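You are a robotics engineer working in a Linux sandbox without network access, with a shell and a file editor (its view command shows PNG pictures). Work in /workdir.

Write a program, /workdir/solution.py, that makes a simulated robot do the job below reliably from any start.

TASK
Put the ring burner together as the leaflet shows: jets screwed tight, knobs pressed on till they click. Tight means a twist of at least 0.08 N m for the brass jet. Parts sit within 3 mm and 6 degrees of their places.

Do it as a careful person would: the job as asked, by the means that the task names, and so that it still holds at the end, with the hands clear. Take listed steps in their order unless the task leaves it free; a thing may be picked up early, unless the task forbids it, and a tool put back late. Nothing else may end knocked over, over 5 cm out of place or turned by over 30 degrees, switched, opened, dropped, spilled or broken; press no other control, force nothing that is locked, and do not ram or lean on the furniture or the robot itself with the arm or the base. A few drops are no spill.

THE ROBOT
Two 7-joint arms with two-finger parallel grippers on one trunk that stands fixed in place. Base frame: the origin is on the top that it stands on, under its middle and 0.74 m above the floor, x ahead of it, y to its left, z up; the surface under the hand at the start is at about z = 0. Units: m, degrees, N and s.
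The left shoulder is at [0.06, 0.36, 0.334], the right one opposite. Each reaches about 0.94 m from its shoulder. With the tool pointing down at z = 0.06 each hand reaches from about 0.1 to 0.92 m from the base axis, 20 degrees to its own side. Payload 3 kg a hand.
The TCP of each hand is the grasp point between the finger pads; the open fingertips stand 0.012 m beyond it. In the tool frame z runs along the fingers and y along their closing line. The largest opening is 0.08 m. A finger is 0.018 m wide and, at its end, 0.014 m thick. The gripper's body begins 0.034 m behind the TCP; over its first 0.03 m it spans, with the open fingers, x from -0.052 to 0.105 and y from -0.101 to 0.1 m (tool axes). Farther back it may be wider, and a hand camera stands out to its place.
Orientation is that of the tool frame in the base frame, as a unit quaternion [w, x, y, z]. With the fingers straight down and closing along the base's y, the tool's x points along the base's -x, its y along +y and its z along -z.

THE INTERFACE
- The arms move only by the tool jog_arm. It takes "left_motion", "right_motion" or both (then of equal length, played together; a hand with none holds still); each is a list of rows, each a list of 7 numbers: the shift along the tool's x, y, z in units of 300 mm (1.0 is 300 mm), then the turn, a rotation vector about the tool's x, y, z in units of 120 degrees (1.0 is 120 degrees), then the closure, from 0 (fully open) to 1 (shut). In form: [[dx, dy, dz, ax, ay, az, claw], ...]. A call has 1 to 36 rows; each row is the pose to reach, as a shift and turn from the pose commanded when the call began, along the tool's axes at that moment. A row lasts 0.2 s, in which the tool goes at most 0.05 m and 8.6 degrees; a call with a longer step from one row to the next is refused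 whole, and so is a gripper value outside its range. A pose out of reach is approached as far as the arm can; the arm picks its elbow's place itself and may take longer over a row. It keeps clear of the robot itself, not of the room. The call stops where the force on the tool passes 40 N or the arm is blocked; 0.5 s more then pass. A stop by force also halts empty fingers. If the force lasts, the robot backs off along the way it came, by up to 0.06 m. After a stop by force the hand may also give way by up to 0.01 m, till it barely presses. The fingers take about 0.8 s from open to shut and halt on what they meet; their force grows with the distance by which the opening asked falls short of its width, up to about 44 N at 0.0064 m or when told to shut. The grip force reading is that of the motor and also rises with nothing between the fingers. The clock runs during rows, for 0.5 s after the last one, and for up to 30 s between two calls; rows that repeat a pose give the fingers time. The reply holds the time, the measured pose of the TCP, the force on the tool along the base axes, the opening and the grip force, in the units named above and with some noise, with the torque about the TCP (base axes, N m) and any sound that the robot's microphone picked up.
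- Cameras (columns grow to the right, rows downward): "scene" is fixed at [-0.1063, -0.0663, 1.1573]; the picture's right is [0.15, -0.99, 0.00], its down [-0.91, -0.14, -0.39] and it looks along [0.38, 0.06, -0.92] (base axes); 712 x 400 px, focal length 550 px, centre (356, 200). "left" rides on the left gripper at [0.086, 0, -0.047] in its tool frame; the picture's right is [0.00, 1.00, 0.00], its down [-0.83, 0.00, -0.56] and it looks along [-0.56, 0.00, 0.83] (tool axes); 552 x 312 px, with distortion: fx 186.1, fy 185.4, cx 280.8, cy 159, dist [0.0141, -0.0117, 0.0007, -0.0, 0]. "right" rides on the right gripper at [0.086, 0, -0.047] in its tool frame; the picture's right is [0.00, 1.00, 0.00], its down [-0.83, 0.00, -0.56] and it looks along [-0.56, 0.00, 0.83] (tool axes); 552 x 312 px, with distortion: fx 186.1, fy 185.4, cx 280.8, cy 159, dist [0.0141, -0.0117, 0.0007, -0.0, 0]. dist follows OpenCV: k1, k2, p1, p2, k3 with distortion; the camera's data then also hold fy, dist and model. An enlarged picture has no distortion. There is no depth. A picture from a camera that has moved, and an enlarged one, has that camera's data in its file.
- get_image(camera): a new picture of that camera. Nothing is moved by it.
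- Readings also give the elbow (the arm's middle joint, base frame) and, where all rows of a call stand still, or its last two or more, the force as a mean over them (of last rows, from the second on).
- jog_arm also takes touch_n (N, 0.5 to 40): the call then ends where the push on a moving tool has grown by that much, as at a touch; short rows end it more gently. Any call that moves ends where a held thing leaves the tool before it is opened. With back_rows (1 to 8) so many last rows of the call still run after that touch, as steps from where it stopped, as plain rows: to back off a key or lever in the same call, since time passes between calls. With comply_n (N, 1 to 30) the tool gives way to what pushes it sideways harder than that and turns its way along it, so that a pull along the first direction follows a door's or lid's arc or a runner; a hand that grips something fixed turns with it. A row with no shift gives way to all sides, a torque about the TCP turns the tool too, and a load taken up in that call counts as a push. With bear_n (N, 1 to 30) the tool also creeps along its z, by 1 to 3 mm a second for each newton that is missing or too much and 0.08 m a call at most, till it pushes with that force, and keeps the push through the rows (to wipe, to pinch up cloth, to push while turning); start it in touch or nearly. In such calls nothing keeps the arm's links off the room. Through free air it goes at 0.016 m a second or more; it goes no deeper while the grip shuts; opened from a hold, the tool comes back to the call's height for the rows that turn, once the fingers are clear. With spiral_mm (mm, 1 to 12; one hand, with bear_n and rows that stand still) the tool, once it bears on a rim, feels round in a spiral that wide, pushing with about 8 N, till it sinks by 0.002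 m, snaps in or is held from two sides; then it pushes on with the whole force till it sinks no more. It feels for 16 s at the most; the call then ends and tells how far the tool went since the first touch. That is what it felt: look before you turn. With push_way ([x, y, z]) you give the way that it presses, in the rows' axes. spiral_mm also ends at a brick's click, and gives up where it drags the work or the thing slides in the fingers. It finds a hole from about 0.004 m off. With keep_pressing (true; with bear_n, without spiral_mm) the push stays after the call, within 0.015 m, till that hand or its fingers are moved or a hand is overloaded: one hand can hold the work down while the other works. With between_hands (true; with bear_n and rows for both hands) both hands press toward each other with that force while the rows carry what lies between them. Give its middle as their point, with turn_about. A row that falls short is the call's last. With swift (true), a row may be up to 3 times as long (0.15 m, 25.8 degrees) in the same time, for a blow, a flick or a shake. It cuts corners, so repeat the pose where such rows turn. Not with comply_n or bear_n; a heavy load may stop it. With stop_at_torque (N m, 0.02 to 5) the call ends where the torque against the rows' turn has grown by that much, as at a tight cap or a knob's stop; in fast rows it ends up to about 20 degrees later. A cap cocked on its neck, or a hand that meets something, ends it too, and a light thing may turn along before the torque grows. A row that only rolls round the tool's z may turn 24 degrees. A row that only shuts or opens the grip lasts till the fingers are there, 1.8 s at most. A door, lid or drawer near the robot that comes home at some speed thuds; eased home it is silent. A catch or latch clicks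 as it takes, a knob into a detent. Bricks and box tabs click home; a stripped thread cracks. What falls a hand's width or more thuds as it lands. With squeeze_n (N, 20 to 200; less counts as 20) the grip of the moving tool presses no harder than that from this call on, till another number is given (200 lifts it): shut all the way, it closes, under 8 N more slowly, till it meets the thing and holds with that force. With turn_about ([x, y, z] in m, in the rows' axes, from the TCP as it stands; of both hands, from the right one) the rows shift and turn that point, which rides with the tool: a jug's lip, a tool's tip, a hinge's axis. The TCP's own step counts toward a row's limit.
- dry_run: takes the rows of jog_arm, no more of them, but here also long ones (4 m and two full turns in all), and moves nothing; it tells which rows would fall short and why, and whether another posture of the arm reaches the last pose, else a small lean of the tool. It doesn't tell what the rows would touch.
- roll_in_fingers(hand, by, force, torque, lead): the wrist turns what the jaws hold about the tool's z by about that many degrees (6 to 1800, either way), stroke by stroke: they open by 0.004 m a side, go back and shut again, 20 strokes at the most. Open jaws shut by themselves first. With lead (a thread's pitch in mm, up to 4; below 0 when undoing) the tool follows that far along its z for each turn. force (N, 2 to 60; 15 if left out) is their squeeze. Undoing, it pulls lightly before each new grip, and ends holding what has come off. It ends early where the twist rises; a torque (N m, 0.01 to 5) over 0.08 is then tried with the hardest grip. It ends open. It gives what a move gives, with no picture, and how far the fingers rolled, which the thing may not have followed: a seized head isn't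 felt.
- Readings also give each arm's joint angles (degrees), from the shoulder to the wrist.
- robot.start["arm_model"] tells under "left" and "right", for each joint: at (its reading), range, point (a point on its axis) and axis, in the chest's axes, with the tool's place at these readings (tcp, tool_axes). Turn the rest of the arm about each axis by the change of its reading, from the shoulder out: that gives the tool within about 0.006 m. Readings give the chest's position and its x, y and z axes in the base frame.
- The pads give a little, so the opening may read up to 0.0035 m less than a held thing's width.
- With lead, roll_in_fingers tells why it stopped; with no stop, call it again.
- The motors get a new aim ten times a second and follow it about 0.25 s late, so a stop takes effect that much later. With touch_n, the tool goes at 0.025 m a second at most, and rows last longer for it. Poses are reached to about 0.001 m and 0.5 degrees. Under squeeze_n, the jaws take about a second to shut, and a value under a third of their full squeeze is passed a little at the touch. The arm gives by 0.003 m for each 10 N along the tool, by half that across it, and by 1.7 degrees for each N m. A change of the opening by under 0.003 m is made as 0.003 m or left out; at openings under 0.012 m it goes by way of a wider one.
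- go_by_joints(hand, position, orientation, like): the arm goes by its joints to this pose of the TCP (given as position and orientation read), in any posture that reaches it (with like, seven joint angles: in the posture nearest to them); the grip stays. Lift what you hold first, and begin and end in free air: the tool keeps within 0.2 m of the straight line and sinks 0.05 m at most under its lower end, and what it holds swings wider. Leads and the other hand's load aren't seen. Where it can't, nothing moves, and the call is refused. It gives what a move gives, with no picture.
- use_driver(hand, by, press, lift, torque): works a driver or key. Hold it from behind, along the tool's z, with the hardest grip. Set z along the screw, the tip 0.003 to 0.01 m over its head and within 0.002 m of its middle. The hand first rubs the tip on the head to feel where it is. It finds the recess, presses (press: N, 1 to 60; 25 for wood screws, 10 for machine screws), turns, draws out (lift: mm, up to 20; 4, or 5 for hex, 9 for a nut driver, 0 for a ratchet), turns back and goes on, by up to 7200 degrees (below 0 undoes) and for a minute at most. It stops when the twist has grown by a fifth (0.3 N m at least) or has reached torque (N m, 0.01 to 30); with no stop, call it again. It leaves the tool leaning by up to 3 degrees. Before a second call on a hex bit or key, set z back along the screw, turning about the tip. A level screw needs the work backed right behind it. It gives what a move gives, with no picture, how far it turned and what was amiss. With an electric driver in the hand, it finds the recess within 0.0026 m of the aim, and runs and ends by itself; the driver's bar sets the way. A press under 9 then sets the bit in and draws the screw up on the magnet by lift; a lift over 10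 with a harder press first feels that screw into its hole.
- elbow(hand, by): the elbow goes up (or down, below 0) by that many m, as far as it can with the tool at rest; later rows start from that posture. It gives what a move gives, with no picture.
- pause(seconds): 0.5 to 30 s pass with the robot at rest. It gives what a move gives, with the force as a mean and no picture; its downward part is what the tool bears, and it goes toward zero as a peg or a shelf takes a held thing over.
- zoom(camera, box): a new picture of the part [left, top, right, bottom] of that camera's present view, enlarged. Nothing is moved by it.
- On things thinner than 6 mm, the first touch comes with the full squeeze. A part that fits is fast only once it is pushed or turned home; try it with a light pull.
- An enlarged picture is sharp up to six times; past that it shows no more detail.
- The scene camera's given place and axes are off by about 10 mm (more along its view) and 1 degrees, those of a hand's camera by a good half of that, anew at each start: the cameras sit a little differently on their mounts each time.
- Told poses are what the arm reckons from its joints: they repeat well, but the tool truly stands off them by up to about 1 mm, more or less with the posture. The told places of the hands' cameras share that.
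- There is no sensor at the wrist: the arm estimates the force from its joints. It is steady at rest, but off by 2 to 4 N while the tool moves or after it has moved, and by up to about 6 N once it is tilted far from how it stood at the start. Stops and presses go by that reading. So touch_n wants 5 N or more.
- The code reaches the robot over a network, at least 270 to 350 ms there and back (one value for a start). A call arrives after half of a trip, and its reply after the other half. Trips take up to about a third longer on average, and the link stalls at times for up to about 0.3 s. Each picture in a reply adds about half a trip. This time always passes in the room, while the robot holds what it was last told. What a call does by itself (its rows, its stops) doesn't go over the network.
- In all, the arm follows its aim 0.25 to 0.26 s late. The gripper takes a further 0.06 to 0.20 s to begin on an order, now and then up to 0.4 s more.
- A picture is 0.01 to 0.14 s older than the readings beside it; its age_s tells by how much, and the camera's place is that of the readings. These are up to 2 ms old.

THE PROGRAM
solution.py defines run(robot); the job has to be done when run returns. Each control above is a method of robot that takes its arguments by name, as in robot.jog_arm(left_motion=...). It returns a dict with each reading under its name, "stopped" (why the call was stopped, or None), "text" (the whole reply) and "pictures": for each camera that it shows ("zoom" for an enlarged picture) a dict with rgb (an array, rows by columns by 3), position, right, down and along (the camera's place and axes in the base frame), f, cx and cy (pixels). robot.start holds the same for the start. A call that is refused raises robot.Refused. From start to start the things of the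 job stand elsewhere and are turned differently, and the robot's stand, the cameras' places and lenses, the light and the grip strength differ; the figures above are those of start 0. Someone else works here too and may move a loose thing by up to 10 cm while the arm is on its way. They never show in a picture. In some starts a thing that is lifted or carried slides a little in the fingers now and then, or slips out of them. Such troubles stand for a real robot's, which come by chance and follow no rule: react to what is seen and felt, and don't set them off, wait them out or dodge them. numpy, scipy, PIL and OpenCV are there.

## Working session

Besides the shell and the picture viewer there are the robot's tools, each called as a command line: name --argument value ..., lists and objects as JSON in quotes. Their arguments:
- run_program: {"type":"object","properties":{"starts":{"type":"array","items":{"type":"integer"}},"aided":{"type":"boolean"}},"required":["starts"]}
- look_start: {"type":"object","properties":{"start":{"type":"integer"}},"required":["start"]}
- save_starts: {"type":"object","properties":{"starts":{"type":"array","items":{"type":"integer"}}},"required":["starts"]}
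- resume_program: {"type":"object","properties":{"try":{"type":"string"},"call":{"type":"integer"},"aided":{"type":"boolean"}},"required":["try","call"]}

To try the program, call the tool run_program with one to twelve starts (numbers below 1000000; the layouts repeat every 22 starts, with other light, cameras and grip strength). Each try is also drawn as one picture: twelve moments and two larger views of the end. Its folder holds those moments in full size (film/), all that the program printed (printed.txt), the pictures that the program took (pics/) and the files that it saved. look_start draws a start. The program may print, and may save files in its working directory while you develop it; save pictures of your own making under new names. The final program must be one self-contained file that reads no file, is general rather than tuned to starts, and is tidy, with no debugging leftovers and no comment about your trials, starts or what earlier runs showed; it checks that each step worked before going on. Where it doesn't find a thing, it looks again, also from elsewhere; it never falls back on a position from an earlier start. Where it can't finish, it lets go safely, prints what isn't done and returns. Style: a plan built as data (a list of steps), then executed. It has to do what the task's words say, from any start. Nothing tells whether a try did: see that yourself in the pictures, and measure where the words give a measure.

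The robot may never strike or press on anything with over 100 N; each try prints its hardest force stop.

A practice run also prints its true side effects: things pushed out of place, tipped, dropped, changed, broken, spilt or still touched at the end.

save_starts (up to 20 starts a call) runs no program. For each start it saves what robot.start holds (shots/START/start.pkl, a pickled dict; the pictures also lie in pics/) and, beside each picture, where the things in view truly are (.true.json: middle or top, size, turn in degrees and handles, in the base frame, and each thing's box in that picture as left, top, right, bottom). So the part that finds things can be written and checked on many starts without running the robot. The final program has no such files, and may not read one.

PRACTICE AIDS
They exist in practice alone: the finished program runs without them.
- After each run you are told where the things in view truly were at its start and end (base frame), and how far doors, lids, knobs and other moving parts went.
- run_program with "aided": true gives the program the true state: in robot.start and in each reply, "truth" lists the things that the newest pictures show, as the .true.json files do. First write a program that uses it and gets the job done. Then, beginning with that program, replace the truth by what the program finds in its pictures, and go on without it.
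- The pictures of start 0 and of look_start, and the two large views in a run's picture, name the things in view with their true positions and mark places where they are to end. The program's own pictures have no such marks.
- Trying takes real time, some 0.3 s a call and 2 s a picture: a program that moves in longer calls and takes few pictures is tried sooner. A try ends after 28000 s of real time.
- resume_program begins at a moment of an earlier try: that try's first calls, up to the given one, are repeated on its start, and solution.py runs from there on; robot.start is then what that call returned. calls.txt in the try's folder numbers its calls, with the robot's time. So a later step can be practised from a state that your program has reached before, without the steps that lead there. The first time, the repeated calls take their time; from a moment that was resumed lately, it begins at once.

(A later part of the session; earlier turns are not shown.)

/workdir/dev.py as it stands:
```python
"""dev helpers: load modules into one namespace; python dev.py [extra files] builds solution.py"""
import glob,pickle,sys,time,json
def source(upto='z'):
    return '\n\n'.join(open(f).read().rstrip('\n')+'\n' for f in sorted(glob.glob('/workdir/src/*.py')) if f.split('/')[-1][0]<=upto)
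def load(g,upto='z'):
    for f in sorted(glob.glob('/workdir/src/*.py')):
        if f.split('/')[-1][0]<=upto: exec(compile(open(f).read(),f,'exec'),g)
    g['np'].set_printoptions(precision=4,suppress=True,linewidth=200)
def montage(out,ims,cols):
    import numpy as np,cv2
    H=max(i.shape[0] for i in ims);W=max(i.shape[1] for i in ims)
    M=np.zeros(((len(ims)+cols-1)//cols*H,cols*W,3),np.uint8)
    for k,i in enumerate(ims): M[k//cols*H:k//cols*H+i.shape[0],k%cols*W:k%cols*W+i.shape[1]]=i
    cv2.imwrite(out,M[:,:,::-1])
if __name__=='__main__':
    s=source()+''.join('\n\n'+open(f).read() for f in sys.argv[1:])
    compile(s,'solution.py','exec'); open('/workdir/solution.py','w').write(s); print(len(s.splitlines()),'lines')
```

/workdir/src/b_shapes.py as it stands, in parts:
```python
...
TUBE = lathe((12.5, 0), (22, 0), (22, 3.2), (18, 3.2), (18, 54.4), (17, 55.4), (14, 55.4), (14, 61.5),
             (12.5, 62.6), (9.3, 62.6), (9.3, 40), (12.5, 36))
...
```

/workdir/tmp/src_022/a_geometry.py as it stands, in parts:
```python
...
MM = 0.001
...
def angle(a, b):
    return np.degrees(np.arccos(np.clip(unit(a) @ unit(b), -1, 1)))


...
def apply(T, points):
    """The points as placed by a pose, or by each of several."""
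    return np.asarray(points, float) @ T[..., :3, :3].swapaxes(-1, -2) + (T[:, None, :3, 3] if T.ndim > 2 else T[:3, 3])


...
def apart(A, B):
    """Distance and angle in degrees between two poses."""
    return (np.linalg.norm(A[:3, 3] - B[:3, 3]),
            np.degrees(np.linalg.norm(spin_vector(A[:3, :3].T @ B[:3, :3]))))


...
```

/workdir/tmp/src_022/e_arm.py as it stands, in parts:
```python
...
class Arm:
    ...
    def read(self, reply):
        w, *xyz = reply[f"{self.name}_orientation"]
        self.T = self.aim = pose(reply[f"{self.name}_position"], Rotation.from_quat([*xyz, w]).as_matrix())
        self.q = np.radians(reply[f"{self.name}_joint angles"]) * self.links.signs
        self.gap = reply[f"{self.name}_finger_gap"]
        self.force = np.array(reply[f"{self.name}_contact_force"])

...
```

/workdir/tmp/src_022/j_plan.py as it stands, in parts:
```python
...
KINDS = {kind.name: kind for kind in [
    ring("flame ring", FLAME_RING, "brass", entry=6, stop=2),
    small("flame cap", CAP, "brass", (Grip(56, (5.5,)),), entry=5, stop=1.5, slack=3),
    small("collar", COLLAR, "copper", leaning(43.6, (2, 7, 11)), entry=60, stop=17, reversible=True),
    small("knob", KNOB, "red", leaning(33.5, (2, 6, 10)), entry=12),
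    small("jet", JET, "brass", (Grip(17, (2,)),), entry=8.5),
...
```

```bash
cd /workdir && cat tmp/t10.py; cat tmp/t36.py; sed -n '/^def replay/,/^def topdown/p' vdev.py; cat src/g_search.py
```

```text
exec(open('/workdir/vdev.py').read())
NAMES={'mixing tube':'tube','copper air collar':'collar','burner ring':'burner ring','centre burner cup':'cup','brass flame ring':'flame ring','brass flame cap':'flame cap','pan support':'pan support','brass jet':'jet'}
for s in map(int,sys.argv[1:]):
    r,arms,V,tr,Fs=calibrated(s,['survey']); job=Job(r,build_plan()); room=job.room; room.arms=list(arms.values()); room.board=room.frame=blend(*Fs.values(),[.5])[0]
    t=time.time(); job.sweep=lambda arm,eyes:[v for v in V if v.arm is arm] if eyes in SURVEYS[0] else []
    SURVEYS[1:]=[]; job.take_stock(); res={}; out=[]
    for th in room.things:
        kind=th.kind; T=th.T; res.setdefault(kind.name,[]).append(T)
        tt=[x for x in tr if NAMES.get(x['name'])==kind.name]; m=apply(T,kind.shape.middle); b=min(tt,key=lambda x:np.linalg.norm(m-x['centre']),default=None); a=angle(T[:3,2],Z)
        if kind.name=='pan support' and (abs(T[0,3]-.291)>.004 or a>3): out.append(f'SUPPORT {T[:3,3].round(3)} t{a:.0f}')
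        if b and np.linalg.norm(m-b['centre'])<0.03:
            if np.linalg.norm(m-b['centre'])>0.004 or abs(a-b['tilt'])>7: out.append(f"{kind.name} {np.linalg.norm(m-b['centre'])*1000:.1f}mm t{a:.0f}/{b['tilt']}")
        elif kind.name not in('jet','knob') or a>100 or (kind.name=='jet' and 3<a<80): out.append(f"{kind.name} ?{m.round(3)} t{a:.0f}")
    print(s,len(room.things),f'{time.time()-t:.0f}s',' | '.join(out),flush=True)
    pickle.dump(res,open(f'data/found{s}.pkl','wb'))
exec(open('/workdir/vdev.py').read())
import os; exec(os.environ.get('SET',''))
run,s=sys.argv[1],int(sys.argv[2]); ns=list(map(int,sys.argv[3].split(',')))
_settle=settle; ims=[]
def settle(kind,guess,views,bodies):
    g,share=_settle(kind,guess,views,bodies); h=headroom(kind.shape,g.T,bodies); a=agreement(kind.shape,g.T,views,bodies,kind.colour)
    print(f'   from {guess.T[:3,3].round(3)} t{angle(guess.T[:3,2],Z):.0f} s{guess.score:.1f} -> {g.T[:3,3].round(4)} ax{g.T[:3,2].round(2)} t{angle(g.T[:3,2],Z):.0f} score {g.score:.1f} share {share:.2f} head {h*1000:.1f} agr {a[0]:.2f}/{a[1]:.0f}')
    return g,share
R=records(run,s)
for n in ns:
    r=[x for x in R if x['n']==n and x['tag']=='spot'][0]; job,arm,v=replay(r); kind=KINDS[r['kind']]
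    th=[t for t in job.room.things if t.kind is kind and t.T is not None and np.allclose(t.T,r['pose'])][0]
    if len(sys.argv)>4: th.T=pickle.load(open(f'data/found{s%22}.pkl','rb'))[kind.name][int(sys.argv[4])]
    arm.look=lambda *a: v
    print(n,'expected',th.T[:3,3].round(4),th.T[:3,2].round(2)); print(job.find(arm,th,12,1),th.T[:3,3].round(4),th.T[:3,2].round(2))
    im=overlay(v,[(kind.shape,th.T)],1); 
    for e in np.round(v.edgels).astype(int): im[e[1],e[0]]=(0,0,255)
    ims.append(im)
dev.montage('tmp/v.png',ims,2)
def replay(r,back=0):
    """(job,arm,view) of a logged record; back: an earlier picture at the same pose"""
    rb=Rb(); rb.start=pickle.load(open(f'/workdir/data/survey{r["s"]%22}.pkl','rb'))['start']; job=Job(rb,build_plan()); room=job.room; arm=room.arms[r['hand']=='right']
    arm.T,arm.q,arm.gap,arm.mount=r['T'],r['q'],r['gap'],r['mount']; room.other(arm).q=r['oq']; room.frame=r['frame']; room.board=r.get('board',r['frame']); room.holders=r['holders']
    room.things=[Thing(KINDS[k],T,f) for k,T,f in r['things']]
    if r['held']: arm.held=Thing(KINDS[r['held'][0]],None); arm.held_at=r['held'][1]
    zs=[int(l.split()[0]) for l in open(r['dir']+'/calls.txt') if 'zoom' in l]; fs=sorted(glob.glob(r['dir']+'/pics/*_zoom.json'),key=lambda f:int(f.split('/')[-1].split('_')[0]))
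    f=fs[sum(z<=r['m'] for z in zs)-1-back]; p=json.load(open(f)); p['rgb']=cv2.imread(f[:-4]+'png')[:,:,::-1].copy()
    v=View(p,arm); v.rgb=p['rgb']; return job,arm,v
def sheet(recs,out,cols=3,sc=1,plain=False):
    ims=[]
    for r in recs:
        job,arm,v=replay(r,1 if r['tag']=='seat' else 0)
        im=overlay(v,[(KINDS[r['kind']].shape,r['pose'])] if r['pose'] is not None and not plain else [],sc).copy()
        cv2.putText(im,f"{r['s']}:{r['n']} {r['tag']} {r['kind']}",(4,14),0,0.5,(255,255,0)); ims.append(im)
    dev.montage(out,ims,cols)
def topdown(room,out,centre=(0.36,-0.1),half=0.7,extra=(),size=900):
# ---------------------------------------------------------------- finding things

CELL = 20 * MM
# A way of resting: the orientation, how many degrees the tilt may be off it, how much to believe in it,
# and whether it takes something to lean on.
Attitude = namedtuple("Attitude", "R play belief leaning", defaults=(False,))
Guess = namedtuple("Guess", "score T attitude")
LEVEL, OVERTURNED = Attitude(np.eye(3), 0.3, 1.0), Attitude(turn(Y, 180), 3, 0.75)


def attitudes(R, step, *traits):
    return [Attitude(turn(Z, yaw) @ R, *traits) for yaw in range(0, 360, step)]


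SMALL_ATTITUDES = (LEVEL, OVERTURNED, *attitudes(turn(Y, 20), 45, 8, 0.92, True),
                   *attitudes(turn(Y, 44), 45, 8, 0.88, True), *attitudes(turn(Y, 90), 15, 4, 1.0))
RING_ATTITUDES = (LEVEL, OVERTURNED, *attitudes(turn(Y, 6), 90, 4, 0.9, True))
# A pan support stands, lies on a face, or rests on its back, on its top or on both its ends.
SUPPORT_ATTITUDES = (*attitudes(np.eye(3), 12, 0.4, 1), *attitudes(turn(X, 90), 12, 4, 0.8),
                     *attitudes(turn(X, -90), 12, 4, 0.8), *attitudes(turn(Y, 90), 12, 2, 0.7),
                     *attitudes(turn(Y, 180), 12, 2, 0.55), *attitudes(turn(Y, -63.3), 12, 2, 0.7))


def find_frame(views):
    """Roughly where the frame stands, from the pattern of its brass studs and stems."""
    marks = []
    for view in views:
        _, _, stats, middles = cv2.connectedComponentsWithStats(view.colours["brass"].astype(np.uint8))
        for area, point in zip(stats[1:, cv2.CC_STAT_AREA], view.cast(middles[1:], 40 * MM)):
            if 150 < area / (MM * view.scale(point)) ** 2 < 900:
                marks.append(point * (1, 1, 0))
    pattern, guesses = np.c_[STUDS + STEMS, np.zeros(5)] * MM, []
    for a, b in itertools.permutations(marks, 2):
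        if abs(np.linalg.norm(b - a) - np.linalg.norm(pattern[2] - pattern[1])) < 12 * MM:
            T = pose((a + b) / 2, np.c_[np.cross(unit(b - a), Z), unit(b - a), Z])
            guesses.append((cKDTree(marks).query(apply(T, pattern))[0].max(), shifted(T, BOARD_TOP * Z)))
    miss, T = min(guesses, key=lambda guess: guess[0], default=(np.inf, None))
    return T if miss < 14 * MM else None


def floors(places, bodies):
    """The points above these places of the table on which something could rest."""
    columns = np.insert(places, 2, 0, axis=1)[:, None] + np.arange(-1, 150, 2)[:, None] * MM * Z
    solid = (clearance(columns[..., None, :], bodies) < 0) | (columns[..., 2] < 0)
    top = solid[:, :-8] & ~np.any([solid[:, k:k - 8 or None] for k in range(1, 9)], axis=0)
    return columns[:, :-8][top] + MM * Z


def resting(shape, R, point):
    """The pose with that orientation in which the shape rests above the point."""
    return pose(point - (*R[:2] @ shape.middle, (shape.creases[0] @ R[2]).min()), R)


def holder_under(T):
    """The pose of the holder in which a pan support stands at T."""
    return resting(HOLDER, swing(T[:3, 2], Z) @ T[:3, :3], np.r_[T[:2, 3], BOARD_TOP])


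def guesses(kind, views, spots):
    """Scored first guesses at the poses of things of that kind that rest near the spots."""
    shape, hints = kind.shape, [view.hints(kind.colour) for view in views]
    probes = shape.skin()[::len(shape.skin()) // 40]
    for attitude in kind.attitudes:
        rest = resting(shape, attitude.R, np.zeros(3))
        shown, hinted = np.zeros((2, len(spots), len(views)), bool)
        for index, (view, away) in enumerate(zip(views, hints)):
            near = view.holds(spots, -shape.radius * view.scale(view.cast(view.centre, 0)))
            points = spots[near, None] + apply(rest, probes)
            inside = view.holds(points)
            columns, rows = np.moveaxis(np.clip(view.project(points), 0, view.size - 1).astype(int), -1, 0)
            close = away[rows, columns] < 0.7 * CELL * view.focus / np.linalg.norm(points - view.eye, axis=-1)
            shown[near, index] = inside.mean(1) > 0.4
            hinted[near, index] = shown[near, index] & ((close & inside).sum(1) > 0.8 * inside.sum(1))
        for index in np.flatnonzero(hinted.sum(1) > 0.3 * shown.sum(1)):
            T, score = slide(shape, shifted(rest, spots[index]), itertools.compress(views, hinted[index]), 0.55 * CELL)
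            yield Guess(score * attitude.belief, T, attitude)


def showing(views, shape, T):
    return [view for view in views if view.holds(apply(T, shape.creases[0][::20])).mean() > 0.3]


def headroom(shape, T, bodies):
    """How far a pose floats above what could carry it; below zero where it sinks in."""
    skin = apply(T, shape.skin())
    return np.minimum(clearance(skin, bodies), skin[..., 2].min(-1))


def steadiness(shape, T, bodies, leaning):
    """How believable a rest is: the middle has to be over the points that carry it, and a leaning thing propped up."""
    skin = apply(T, shape.skin())
    gaps = np.minimum(clearance(skin[:, None], bodies), skin[:, 2])
    feet = skin[gaps < gaps.min() + 1.5 * MM + 0.04 * shape.radius] - apply(T, shape.middle)
    overhang = -(feet @ circle(1, 0, 0.2)[0].T).max(0).min()
    return 0.65 if leaning and np.ptp(feet[:, 2]) < 5 * MM else np.interp(overhang, (MM, 5 * MM), (1, 0.65))


def settle(kind, guess, views, bodies):
    """Fits a guess to the views, resting on something; gives the fitted guess and the share of its edges seen."""
    shape, play, views = kind.shape, guess.attitude.play, showing(views, kind.shape, guess.T)
    T = fit(shape, guess.T, views, certainty((8, 8, 0.5 + 0.3 * play), (play, play, 10)), bodies)[0]
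    if play > 1:
        T = fit(shape, shifted(T, -headroom(shape, T, bodies) * Z), views, certainty((8, 8, 0.5), (play, play, 10)),
                bodies, reaches=(1.6, 0.9, 0.5))[0]
    share, count, cover = agreement(shape, T, views, bodies, kind.colour)
    share *= abs(headroom(shape, T, bodies)) < 4 * MM
    belief = guess.attitude.belief * steadiness(shape, T, bodies, guess.attitude.leaning)
    return Guess(share * np.sqrt(count) * belief, T, guess.attitude), share * min(1.0, cover / 0.6)


def unlike(kind, A, B):
    degrees = angle(A[:3, 2], B[:3, 2]) if len(kind.turns) > 1 else apart(A, B)[1]
    return degrees > 17 or abs(A[2, 3] - B[2, 3]) > 6 * MM


def turned_right(kind, T, views, bodies):
    """Settles a round thing's turn about its axis: by its holes, or else with its y axis level."""
    shape, axis = kind.shape, T[:3, 2] * (-1 if kind.reversible and T[2, 2] < 0 else 1)
    if shape.bores and views:
        views = showing(views, shape, T)
        T = max((T @ mm(R=turn(Z, degrees)) for degrees in range(0, 180, 2)), key=lambda U: slide(shape, U, views, 0)[1])
        return fit(shape, T, views, certainty((2, 2, 0.5), (0.5, 0.5, 3)), bodies)[0]
    if len(kind.turns) <= 2:
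        return T
    heading = np.degrees(np.arctan2(axis[1], axis[0])) if np.hypot(*axis[:2]) > 0.02 else 0
    R = swing(turn(Z, heading) @ turn(Y, angle(axis, Z)) @ Z, axis) @ turn(Z, heading) @ turn(Y, angle(axis, Z))
    return pose(apply(T, shape.middle * Z) - R @ (shape.middle * Z), R)


def explain(views, kind, T):
    for view in views:
        if view.holds(apply(T, kind.shape.creases[0])).any():
            view.explain(kind.shape, T, {"grey": ["black"], "black": []}.get(kind.colour, [kind.colour]))


def search(kind, count, views, places, bodies, expected=None):
    """The poses of up to so many things of that kind near the places; the views no longer show them afterwards."""
    shape, bodies, found, misses = kind.shape, list(bodies), [], 0
    spots = np.vstack([floors(places + step, bodies) - (*step, 0) for step in CELL * square(1)[[1, 3, 4, 5, 7]]])
    ranked = sorted(guesses(kind, views, np.unique(spots.round(4), axis=0)), key=lambda guess: -guess.score)
    ranked = [guess for guess in ranked if guess.score > 0]
    if expected is not None:
        nearest = min(kind.attitudes, key=lambda attitude: angle(attitude.R[:, 2], expected[:3, 2]))
        ranked.append(Guess(0, expected, nearest._replace(belief=1.1 * nearest.belief)))
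    while ranked and len(found) < count and misses < 6:
        middles = np.array([apply(guess.T, shape.middle) for guess in ranked])
        near = np.linalg.norm(middles - middles[0], axis=1) < min(shape.radius, 25 * MM)
        rivals = []
        for guess in itertools.compress(ranked, near):
            if guess.T is expected or (len(rivals) < 7 and guess.score > 0.6 * ranked[0].score
                                       and all(unlike(kind, guess.T, rival.T) for rival in rivals)):
                rivals.append(guess)
        ranked = list(itertools.compress(ranked, ~near))
        best, share = max((settle(kind, rival, views, bodies) for rival in rivals), key=lambda pair: pair[0].score)
        if share < (0.3 if kind.colour == "grey" else 0.18):
            misses += 1
            continue
        found.append(turned_right(kind, best.T, views, bodies))
        bodies.append((shape, found[-1]))
        explain(views, kind, found[-1])
        ranked = [guess for guess in ranked if clearance(apply(guess.T, shape.skin()[::7]), bodies[-1:]) > 0]
    return found
```

```bash
cd /workdir && cat src/d_vision.py
```

```text
# ---------------------------------------------------------------- pictures

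HUES = {"red": (-20, 9), "copper": (9, 30), "brass": (30, 60)}
MARGIN = 32
GRID = 1.5 * MM


def square(count):
    """All whole steps in a plane up to that many each way."""
    return np.indices((2 * count + 1,) * 2).reshape(2, -1).T - count


def blurred(image, sigma):
    return cv2.GaussianBlur(image, (0, 0), sigma)


class View:
    """A picture of a hand camera, reduced to its edges and its colours."""

    def __init__(self, picture, arm):
        axes = Rotation.from_matrix(np.c_[picture["right"], picture["down"], picture["along"]]).as_matrix()
        self.told, self.arm, self.gap = pose(picture["position"], axes), arm, arm.gap
        self.tool = self.told @ inverse(CAMERA)
        self.focus, self.centre = picture["f"], np.array([picture["cx"], picture["cy"]]) - 0.5
        self.size = np.array(picture["rgb"].shape[1::-1])
        self.hand = [(FINGER, self.tool @ T) for T in finger_places(arm.gap)] + [(PALM, self.tool)]
        self.balls = arm.links.balls(arm.q)[UPPER_BALLS]
        image = blurred(picture["rgb"].astype(np.float32), 1.0)
        self.find_edges(2.2 * image - 1.2 * image.mean(2, keepdims=True))
        self.find_colours(image)
        self.fields = {}

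    def find_edges(self, image):
        across, down = (cv2.Sobel(image, -1, dx, 1 - dx, scale=1 / 8) for dx in (1, 0))
        xx, xy, yy = ((a * b).mean(2) for a, b in ((across, across), (across, down), (down, down)))
        slope = np.sqrt((xx + yy + np.hypot(xx - yy, 2 * xy)) / 2)
        heading = np.arctan2(blurred(2 * xy, 1.0), blurred(xx - yy, 1.0)) / 2
        rows, columns = np.indices(slope.shape, np.float32)
        before, after, far_before, far_after = (
            cv2.remap(slope, columns + step * np.cos(heading), rows + step * np.sin(heading), cv2.INTER_LINEAR,
                      borderMode=cv2.BORDER_REPLICATE) for step in (-1, 1, -3, 3))
        light = np.sqrt(image.mean(2) + 10)
        sharpness = (slope - np.minimum(far_before, far_after)) / light
        grain = np.median(slope / light) + 0.01
        weight = np.clip((sharpness / grain - 1.5) / 4, 0, 1)
        ridge = (slope > before) & (slope >= after) & (weight > 0)
        ridge[:3] = ridge[-3:] = ridge[:, :3] = ridge[:, -3:] = False
        self.headings, self.weights = heading[ridge], weight[ridge]
        offset = (before - after)[ridge] / (2 * (before + after - 2 * slope)[ridge])
        self.edgels = np.c_[columns[ridge] + offset * np.cos(self.headings), rows[ridge] + offset * np.sin(self.headings)]

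    def find_colours(self, image):
        hue, saturation, value = cv2.split(cv2.cvtColor(image, cv2.COLOR_RGB2HSV))
        hue = (hue + 180) % 360 - 180
        vivid = (saturation > 0.42) & (saturation * value > 14)
        self.colours = {name: vivid & (hue >= low) & (hue < high) for name, (low, high) in HUES.items()}
        self.colours["grey"] = ~vivid
        width = int(np.clip(34 * MM * self.scale(self.cast(self.centre, 40 * MM)), 51, 251))
        around = cv2.morphologyEx(value, cv2.MORPH_CLOSE, np.ones((width, width), np.uint8))
        self.colours["black"] = ~vivid & (value < 0.5 * around)

    @property
    def camera(self):
        return self.told @ self.arm.mount

    @property
    def eye(self):
        return self.camera[:3, 3]

    def project(self, points):
        seen = apply(inverse(self.camera), points)
        return self.centre + self.focus * seen[..., :2] / np.maximum(seen[..., 2:], 5 * MM)

    def cast(self, pixels, height):
        """The points at that height which the pixels show."""
        rays = np.insert((pixels - self.centre) / self.focus, 2, 1, axis=-1) @ self.camera[:3, :3].T
        return self.eye + rays * (height - self.eye[2]) / np.minimum(rays[..., 2:], -0.05)

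    def scale(self, point):
        """Pixels for each metre at the point."""
        return self.focus / np.linalg.norm(point - self.eye)

    def holds(self, points, border=4):
        pixels = self.project(points)
        return np.all((pixels >= border) & (pixels < self.size - border), axis=-1)

    def sees(self, points, bodies):
        """Which points are in the picture and not behind the bodies or the robot."""
        seen = self.holds(points)
        way, far = unit(points - self.eye), np.linalg.norm(points - self.eye, axis=1)
        along = np.clip(way @ (self.balls - self.eye).T, 0, far[:, None])
        misses = np.linalg.norm(self.eye + along[..., None] * way[:, None] - self.balls, axis=2)
        seen &= (misses > BALL_RADIUS[UPPER_BALLS]).all(1)
        for shape, T in self.hand + list(bodies):
            back = inverse(T)
            seen[seen] = ~shape.hides(apply(back, points[seen]), apply(back, self.eye))
        return seen

    def outline(self, shape, T, bodies):
        """Points and tangents, in the shape's frame, of those of its edges that this picture can show."""
        thin = max(1, int(2.5 / (shape.step * self.scale(apply(T, shape.middle)))))
        points, tangents = shape.edges(apply(inverse(T), self.eye), thin)
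        seen = self.sees(apply(T, points), bodies)
        return points[seen], tangents[seen]

    def draw(self, T, points, tangents):
        """Pixels, normals' headings and foreshortening of a shape's edge points."""
        points, tangents = apply(T, points), tangents @ T[:3, :3].T
        pixels = self.project(points)
        way = self.project(points + 0.1 * MM * tangents) - pixels
        along = np.sum(tangents * unit(points - self.eye), axis=1)
        return pixels, np.arctan2(-way[:, 0], way[:, 1]), np.sqrt(np.maximum(1 - along ** 2, 0))

    def field(self, cell):
        """The edges on a grid of that many pixels, as complex numbers with their doubled heading."""
        if cell not in self.fields:
            grid = np.zeros((*self.size[::-1], 2), np.float32)
            columns, rows = np.round(self.edgels).astype(int).T
            grid[rows, columns] = self.weights[:, None] * np.c_[np.cos(2 * self.headings), np.sin(2 * self.headings)]
            sigma = 0.3 + 0.6 * cell
            grid = (2.7 * sigma * blurred(grid, sigma))[::cell, ::cell] @ np.array([1, 1j], np.complex64)
            self.fields[cell] = np.pad(grid / np.maximum(1, np.abs(grid)), 2 * MARGIN)
        return self.fields[cell]

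    def answers(self, pixels, headings, lengths, cell, shifts):
        """For each shift on the grid, how many of the edge points the picture bears out."""
        field = self.field(cell)
        at = np.clip(np.round(pixels / cell).astype(int) + 2 * MARGIN, MARGIN, np.array(field.shape[::-1]) - MARGIN - 1)
        strides = np.array([1, field.shape[1]])
        found = field.ravel()[at @ strides + (shifts @ strides)[:, None]]
        return (found @ (lengths * np.exp(-2j * headings)).astype(np.complex64)).real

    def matches(self, shape, T, outline, reach):
        """Pairs the picture's edges with a shape's: the outline's index, the error in pixels, the weight, the slope."""
        pixels, headings, _ = self.draw(T, *outline)
        points, scale = apply(T, outline[0]), self.scale(apply(T, shape.middle))
        reach, spacing = max(reach * scale, 1.3), max(shape.step * scale, 2.5)
        near = np.all((self.edgels > pixels.min(0) - reach) & (self.edgels < pixels.max(0) + reach), axis=1)
        edgels, found = self.edgels[near], self.headings[near]
        lever = 1.2 * np.hypot(reach, spacing)
        tree = cKDTree(np.c_[pixels, lever * np.cos(2 * headings), lever * np.sin(2 * headings)])
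        index = tree.query(np.c_[edgels, lever * np.cos(2 * found), lever * np.sin(2 * found)], 4)[1]
        normals = np.c_[np.cos(headings), np.sin(headings)]
        offsets = edgels[:, None] - pixels[index]
        errors = np.sum(offsets * normals[index], axis=2)
        aside = np.maximum(np.sum(offsets ** 2, axis=2) - errors ** 2, 0) / spacing ** 2
        misfit = (errors / reach) ** 2 + aside ** 2 + (2 * np.sin(found[:, None] - headings[index])) ** 2
        best = np.arange(len(index)), misfit.argmin(1)
        weights = self.weights[near] * np.maximum(1 - misfit[best], 0) ** 2 / (2 + 20 * (0.1 * MM * scale) ** 2)
        slopes = np.stack([np.sum((self.project(points + 1e-5 * way) - pixels) * normals, axis=1) / 1e-5
                           for way in np.eye(3)], -1)
        return index[best], errors[best], weights, slopes[index[best]]

    def covered(self, shape, T):
        """The pixels on or close to the shape."""
        pixels = np.indices(self.size[::-1] // 4)[::-1].reshape(2, -1).T * 4 + 1.5
        hit = shape.hides(apply(inverse(T), self.cast(pixels, -20 * MM)), apply(inverse(T), self.eye))
        hit = cv2.dilate(hit.reshape(self.size[::-1] // 4).astype(np.uint8), np.ones((3, 3)))
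        return cv2.resize(hit, tuple(map(int, self.size)), interpolation=cv2.INTER_NEAREST) > 0

    def vivid(self):
        """The pixels in or next to a patch of a vivid colour."""
        patches = cv2.morphologyEx(np.any([self.colours[name] for name in HUES], axis=0).astype(np.uint8),
                                   cv2.MORPH_OPEN, np.ones((5, 5)))
        return cv2.dilate(patches, np.ones((7, 7))) > 0

    def explain(self, shape, T, colours=(), spared=False):
        """Takes out what a known body accounts for: its edges, and all that has its colours within its outline."""
        pixels, headings, _ = self.draw(T, *shape.edges(apply(inverse(T), self.eye)))
        reach = max(2.0, 0.8 * shape.step * self.scale(apply(T, shape.middle)))
        known = cKDTree(np.c_[pixels, reach * np.cos(2 * headings), reach * np.sin(2 * headings)])
        keep = known.query(np.c_[self.edgels, reach * np.cos(2 * self.headings), reach * np.sin(2 * self.headings)],
                           distance_upper_bound=reach)[0] > reach
        spared, at = np.broadcast_to(spared, self.size[::-1]), tuple(np.round(self.edgels).astype(int).T[::-1])
        covered = self.covered(shape, T) & ~spared if colours else None
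        for name in colours:
            keep &= (cv2.dilate(self.colours[name].astype(np.uint8), np.ones((3, 3))) & covered)[at] == 0
            self.colours[name] = self.colours[name] & ~covered
        keep |= spared[at]
        self.edgels, self.headings, self.weights = self.edgels[keep], self.headings[keep], self.weights[keep]
        self.fields = {}

    def hints(self, colour):
        """For each pixel, how many pixels away something of that colour is."""
        mask = self.colours[colour].astype(np.uint8)
        if colour == "grey":
            edges = np.zeros(mask.shape, np.float32)
            edges[tuple(np.round(self.edgels).astype(int).T[::-1])] = self.weights ** 2
            scale = MM * self.scale(self.cast(self.centre, 0))
            mask &= blurred(edges, 6 * scale) * scale > 0.04
        return cv2.distanceTransform(1 - cv2.morphologyEx(mask, cv2.MORPH_OPEN, np.ones((4, 4))), cv2.DIST_L2, 3)


def slide(shape, T, views, reach):
    """The level shift of a pose within reach that the views bear out best, and its score."""
    middle, count = apply(T, shape.middle), 0
    shifts = np.insert(square(int(reach / GRID) + 1) * GRID, 2, 0, axis=1)
    scores = np.zeros(len(shifts))
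    for view in views:
        cell = max(1, int(round(GRID * view.scale(middle))))
        pixels, headings, lengths = view.draw(T, *shape.sketch(apply(inverse(T), view.eye)))
        steps = np.clip(np.round((view.project(middle + shifts) - view.project(middle)) / cell), -MARGIN, MARGIN)
        scores += view.answers(pixels, headings, lengths, cell, steps.astype(int))
        count += lengths.sum()
    return shifted(T, shifts[scores.argmax()]), scores.max() / np.sqrt(count)


def certainty(shift, degrees, axes=np.eye(3)):
    """The information matrix of a pose known to so many mm and degrees along and about the axes."""
    spread = np.r_[np.broadcast_to(shift, 3) * MM, np.radians(np.broadcast_to(degrees, 3))]
    frame = np.kron(np.eye(2), axes)
    return frame @ np.diag(spread ** -2.0) @ frame.T


def offset(shape, T, origin):
    """The step, as shift of the middle and turn, from the pose origin to T."""
    return np.r_[apply(T, shape.middle) - apply(origin, shape.middle), spin_vector(T[:3, :3] @ origin[:3, :3].T)]


def fit(shape, T, views, prior, bodies=(), expected=None, reaches=(3, 1.6, 0.9, 0.5)):
    """Draws a pose onto the views' edges while the prior holds it to the expected one; also gives its information."""
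    expected, drawn_at = T if expected is None else expected, None
    for reach in reaches:
        for _ in range(6):
            if drawn_at is None or apart(T, drawn_at)[0] > 3 * MM or apart(T, drawn_at)[1] > 4:
                outlines, drawn_at = [(view, view.outline(shape, T, bodies)) for view in views], T
            H, g = prior.copy(), -prior @ offset(shape, T, expected)
            for view, outline in outlines:
                if len(outline[0]) > 12:
                    index, errors, weights, slopes = view.matches(shape, T, outline, reach * MM)
                    J = np.c_[slopes, np.cross((outline[0][index] - shape.middle) @ T[:3, :3].T, slopes)]
                    H, g = H + J.T @ (J * weights[:, None]), g + J.T @ (weights * errors)
            step = 1.3 * np.linalg.solve(H, g)
            T = shifted(turned(T, spin(step[3:]), apply(T, shape.middle)), step[:3])
            if np.linalg.norm(step[:3]) + shape.radius * np.linalg.norm(step[3:]) < 0.08 * reach * MM:
                break
    return T, H


def agreement(shape, T, views, bodies=(), colour=None):
    """The share of a shape's edge points that the views bear out, their number, and how often it is taken in."""
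    hits = total = cover = 0.0
    for view in views:
        points, tangents = shape.edges(apply(inverse(T), view.eye), thin=2)
        seen = view.sees(apply(T, points), bodies)
        if seen.sum() > 5:
            cell = max(1, int(round(0.45 * MM * view.scale(apply(T, shape.middle)))))
            pixels, headings, lengths = view.draw(T, points[seen], tangents[seen])
            borne_out = view.answers(pixels, headings, lengths, cell, square(1)).max()
            hits += borne_out * (tint(shape, T, view, bodies, colour) if colour else 1)
            total += lengths.sum()
            cover += seen.mean()
    return hits / max(total, 1), total, cover


def tint(shape, T, view, bodies, colour):
    """The share of the shape's visible surface that has the colour."""
    points = shape.skin()[::max(1, len(shape.skin()) // 150)]
    points = apply(T, points[~shape.hides(points, apply(inverse(T), view.eye))])
    columns, rows = np.round(view.project(points[view.sees(points, bodies)])).astype(int).T
    return min(1.0, view.colours[colour][rows, columns].mean() / 0.65) if len(rows) else 1.0


def calibrate(arm, views, frame_at):
    """Sets the arm's camera mount from several views of the frame, and gives the frame's pose."""

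    def unpack(x):
        return pose(x[:3], spin(x[3:6])), pose((*x[6:8], BOARD_TOP), spin(x[8] * Z))

    def residuals(x, sightings):
        mount, frame = unpack(x)
        return np.concatenate([W @ offset(FRAME, told @ mount @ T, frame) for told, T, W in sightings]
                              + [x[:3] / (8 * MM), x[3:6] / 0.015])

    for reach, depths in (30, range(-24, 25, 4)), (6, (0,)), (2, (0,)):
        sightings = []
        for view in views:
            T = max((slide(FRAME, shifted(frame_at, depth * MM * Z), [view], reach * MM) for depth in depths),
                    key=lambda found: found[1])[0]
            T, H = fit(FRAME, T, [view], certainty(10, (1, 1, 3)), reaches=(6, 4, 2.5, 1.5, 0.9, 0.5))
            if agreement(FRAME, T, [view])[0] > 0.3:
                spread = np.linalg.inv(H) + np.linalg.inv(certainty(0.4, 0.06))
                sightings.append((view.told, inverse(view.camera) @ T, np.linalg.cholesky(np.linalg.inv(spread)).T))
        if len(sightings) < 3:
            raise Setback(f"the {arm.name} camera did not make out the frame")
        start = np.r_[np.zeros(6), frame_at[:2, 3], spin_vector(frame_at[:3, :3])[2]]
        arm.mount, frame_at = unpack(least_squares(residuals, start, args=(sightings,), x_scale=MM,
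                                                   loss="soft_l1", f_scale=2).x)
    return frame_at
```

```bash
cd /workdir && export OMP_NUM_THREADS=1 OPENBLAS_NUM_THREADS=1 && mkdir -p tmp/found_022 && cp data/found*.pkl tmp/found_022/ && (timeout 570 python tmp/t10.py 0 1 2 3 4 5 6 7 8 9 10 > tmp/o1 2>&1 & timeout 570 python tmp/t10.py 11 12 13 14 15 16 17 18 19 20 21 > tmp/o2 2>&1; wait; cat tmp/o1 tmp/o2); cat > tmp/t56.py <<'E'
exec(open('/workdir/vdev.py').read())
for s in range(22):
    a,b=(pickle.load(open(f'{d}/found{s}.pkl','rb')) for d in ('tmp/found_022','data')); out=[]
    for k in set(a)|set(b):
        sh=KINDS[k].shape
        if len(a.get(k,[]))!=len(b.get(k,[])): out.append(f'{k} count {len(a.get(k,[]))}->{len(b.get(k,[]))}')
        for T in b.get(k,[]):
            U=min(a[k],key=lambda U:apart(T,U)[0]); d=np.linalg.norm(apply(T,sh.middle)-apply(U,sh.middle))/MM; g=angle(T[:3,2],U[:3,2])
            if d>1.5 or g>6: out.append(f'{k} {apply(T,sh.middle).round(3)} {d:.1f}mm t{angle(U[:3,2],Z):.0f}->{angle(T[:3,2],Z):.0f} ({g:.0f})')
    if out: print(s,out)
E
python tmp/t56.py
```

```text
0 19 82s 
1 19 76s 
2 19 77s 
3 19 79s SUPPORT [ 0.295 -0.401  0.01 ] t1 | pan support 4.6mm t1/0
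4 19 71s 
5 19 75s cup 3.9mm t20/12
6 18 78s 
11 19 79s 
12 19 71s 
13 19 76s 
14 19 74s 
15 19 75s 
16 19 70s 
17 19 66s 
2 ['cup [ 0.311 -0.049  0.016] 2.4mm t0->0 (0)']
6 ['tube count 3->2']
11 ['pan support [ 0.27  -0.546  0.056] 1.8mm t1->2 (2)']
12 ['pan support [ 0.274 -0.4    0.056] 4.3mm t1->1 (1)']
15 ['collar [ 0.13  -0.116  0.008] 2.8mm t0->0 (0)', 'collar [ 0.232 -0.039  0.018] 2.6mm t0->0 (0)']
16 ['tube [0.166 0.287 0.03 ] 2.3mm t0->0 (0)', 'jet [ 0.503 -0.288  0.019] 0.9mm t93->91 (9)']
```

```bash
cd /workdir && export OMP_NUM_THREADS=1 OPENBLAS_NUM_THREADS=1 && cat dev.py; ls -la --time-style=full-iso tmp/found_022/found6.pkl data/found7.pkl tmp/src_022 | head -20; diff -r src tmp/src_022
```

```text
"""dev helpers: load modules into one namespace; python dev.py [extra files] builds solution.py"""
import glob,pickle,sys,time,json
def source(upto='z'):
    return '\n\n'.join(open(f).read().rstrip('\n')+'\n' for f in sorted(glob.glob('/workdir/src/*.py')) if f.split('/')[-1][0]<=upto)
def load(g,upto='z'):
    for f in sorted(glob.glob('/workdir/src/*.py')):
        if f.split('/')[-1][0]<=upto: exec(compile(open(f).read(),f,'exec'),g)
    g['np'].set_printoptions(precision=4,suppress=True,linewidth=200)
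def montage(out,ims,cols):
    import numpy as np,cv2
    H=max(i.shape[0] for i in ims);W=max(i.shape[1] for i in ims)
    M=np.zeros(((len(ims)+cols-1)//cols*H,cols*W,3),np.uint8)
    for k,i in enumerate(ims): M[k//cols*H:k//cols*H+i.shape[0],k%cols*W:k%cols*W+i.shape[1]]=i
    cv2.imwrite(out,M[:,:,::-1])
if __name__=='__main__':
    s=source()+''.join('\n\n'+open(f).read() for f in sys.argv[1:])
    compile(s,'solution.py','exec'); open('/workdir/solution.py','w').write(s); print(len(s.splitlines()),'lines')
-rw-r--r-- 1 agent agent 3282 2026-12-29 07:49:17.853436281 +0000 data/found7.pkl
-rw-r--r-- 1 agent agent 3282 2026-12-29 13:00:17.023784920 +0000 tmp/found_022/found6.pkl

tmp/src_022:
total 140
drwxr-xr-x 2 agent agent  4096 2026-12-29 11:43:46.549508850 +0000 .
drwxr-xr-x 8 agent agent  4096 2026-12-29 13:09:47.044976854 +0000 ..
-rw-r--r-- 1 agent agent 11265 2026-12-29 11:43:46.549522910 +0000 a_geometry.py
-rw-r--r-- 1 agent agent  3415 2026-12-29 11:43:46.549354789 +0000 b_shapes.py
-rw-r--r-- 1 agent agent  7081 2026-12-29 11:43:46.549382839 +0000 c_kinematics.py
-rw-r--r-- 1 agent agent 15899 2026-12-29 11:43:46.549427269 +0000 d_vision.py
-rw-r--r-- 1 agent agent  6768 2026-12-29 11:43:46.549459239 +0000 e_arm.py
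-rw-r--r-- 1 agent agent 13455 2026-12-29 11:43:46.549399909 +0000 f_room.py
-rw-r--r-- 1 agent agent  9106 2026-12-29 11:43:46.549444619 +0000 g_search.py
-rw-r--r-- 1 agent agent 17538 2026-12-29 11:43:46.549472769 +0000 h_moves.py
-rw-r--r-- 1 agent agent 25529 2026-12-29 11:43:46.549490600 +0000 i_job.py
-rw-r--r-- 1 agent agent  6459 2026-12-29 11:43:46.549508850 +0000 j_plan.py
diff -r src/b_shapes.py tmp/src_022/b_shapes.py
49,51c49
< PALM = Shape([Prism([[(-20, -34), (20, -34), (32, -70), (32, -100), (-32, -100), (-32, -70)]], (-90, 90), ON_EDGE),
<               *(Prism([[(-20, 90 * end), (20, 90 * end), (12, 102 * end), (-12, 102 * end)]], (-100, -34))
<                 for end in (1, -1)),
---
> PALM = Shape([Prism([[(-20, -34), (20, -34), (32, -70), (32, -100), (-32, -100), (-32, -70)]], (-102, 102), ON_EDGE),
diff -r src/d_vision.py tmp/src_022/d_vision.py
161,167c161
<     def vivid(self):
<         """The pixels in or next to a patch of a vivid colour."""
<         patches = cv2.morphologyEx(np.any([self.colours[name] for name in HUES], axis=0).astype(np.uint8),
<                                    cv2.MORPH_OPEN, np.ones((5, 5)))
<         return cv2.dilate(patches, np.ones((7, 7))) > 0
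< 
<     def explain(self, shape, T, colours=(), spared=False):
---
>     def explain(self, shape, T, colours=(), spared=np.False_):
174d167
<         spared, at = np.broadcast_to(spared, self.size[::-1]), tuple(np.round(self.edgels).astype(int).T[::-1])
177c170,171
<             keep &= (cv2.dilate(self.colours[name].astype(np.uint8), np.ones((3, 3))) & covered)[at] == 0
---
>             own = cv2.dilate(self.colours[name].astype(np.uint8), np.ones((3, 3))) & covered
>             keep &= own[tuple(np.round(self.edgels).astype(int).T[::-1])] == 0
179d172
<         keep |= spared[at]
diff -r src/f_room.py tmp/src_022/f_room.py
77,79c77,78
<         """Whether the robot lets a hand go to each of these poses; what juts out from the palm needs more room."""
<         palm = PALM.skin(10 * MM)
<         return clearance(apply(poses, palm), self.barred, np.where(np.abs(palm[:, 0]) > 40 * MM, 7, 3) * MM) > 0
---
>         """Whether the robot lets a hand go to each of these poses."""
>         return clearance(apply(poses, PALM.skin(10 * MM)), self.barred) > 3 * MM
diff -r src/i_job.py tmp/src_022/i_job.py
59c59,60
<             view.explain(LEAFLET, room.board @ ABOVE_ITS_FOOT, list(view.colours), spared)
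---
>             for shape, T in room.fixtures[1:] + [(LEAFLET, room.board @ ABOVE_ITS_FOOT)]:
>                 view.explain(shape, T, list(view.colours), spared)
62,65c63
<             vivid = view.vivid()
<             for shape, T in room.fixtures[1:]:
<                 view.explain(shape, T, ["grey", "black"], spared | vivid)
<             view.explain(BOARD, room.board, (), vivid)
---
>             view.explain(BOARD, room.board)
diff -r src/j_plan.py tmp/src_022/j_plan.py
4c4
< ANY_LEAN = [lean for lean in range(-175, 181, 5) if abs(lean) <= 120 or lean % 15 == 0]
---
> ANY_LEAN = [lean for lean in range(-175, 181, 5) if abs(lean) <= 70 or lean % 15 == 0]
```

```bash
cd /workdir && export OMP_NUM_THREADS=1 OPENBLAS_NUM_THREADS=1 && sed -i "s#glob.glob('/workdir/src/\*.py')):\$#glob.glob(os.environ.get('SRC','/workdir/src')+'/*.py')):#; s/^import glob,pickle,sys,time,json/import glob,pickle,sys,time,json,os/" dev.py && grep -n SRC dev.py && sed "s#pickle.dump(res.*#print([(apply(T,TUBE.middle).round(3),round(angle(T[:3,2],Z))) for T in res['tube']])#" tmp/t10.py > tmp/t57.py && (SRC=/workdir/tmp/src_022 python tmp/t57.py 6 > tmp/o1 2>&1 & python tmp/t57.py 6 > tmp/o2 2>&1; wait; cat tmp/o1 tmp/o2); python - <<'E'
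exec(open('/workdir/vdev.py').read())
print([(apply(T,TUBE.middle).round(3),round(angle(T[:3,2],Z))) for T in pickle.load(open('tmp/found_022/found6.pkl','rb'))['tube']])
E
```

```text
6:    for f in sorted(glob.glob(os.environ.get('SRC','/workdir/src')+'/*.py')):
6 18 74s 
[(array([0.283, 0.268, 0.041]), 0), (array([0.201, 0.289, 0.041]), 0)]
6 18 74s 
[(array([0.283, 0.268, 0.041]), 0), (array([0.201, 0.289, 0.041]), 0)]
[(array([0.283, 0.268, 0.041]), 1), (array([0.201, 0.289, 0.041]), 0), (array([0.148, 0.183, 0.02 ]), 94)]
```

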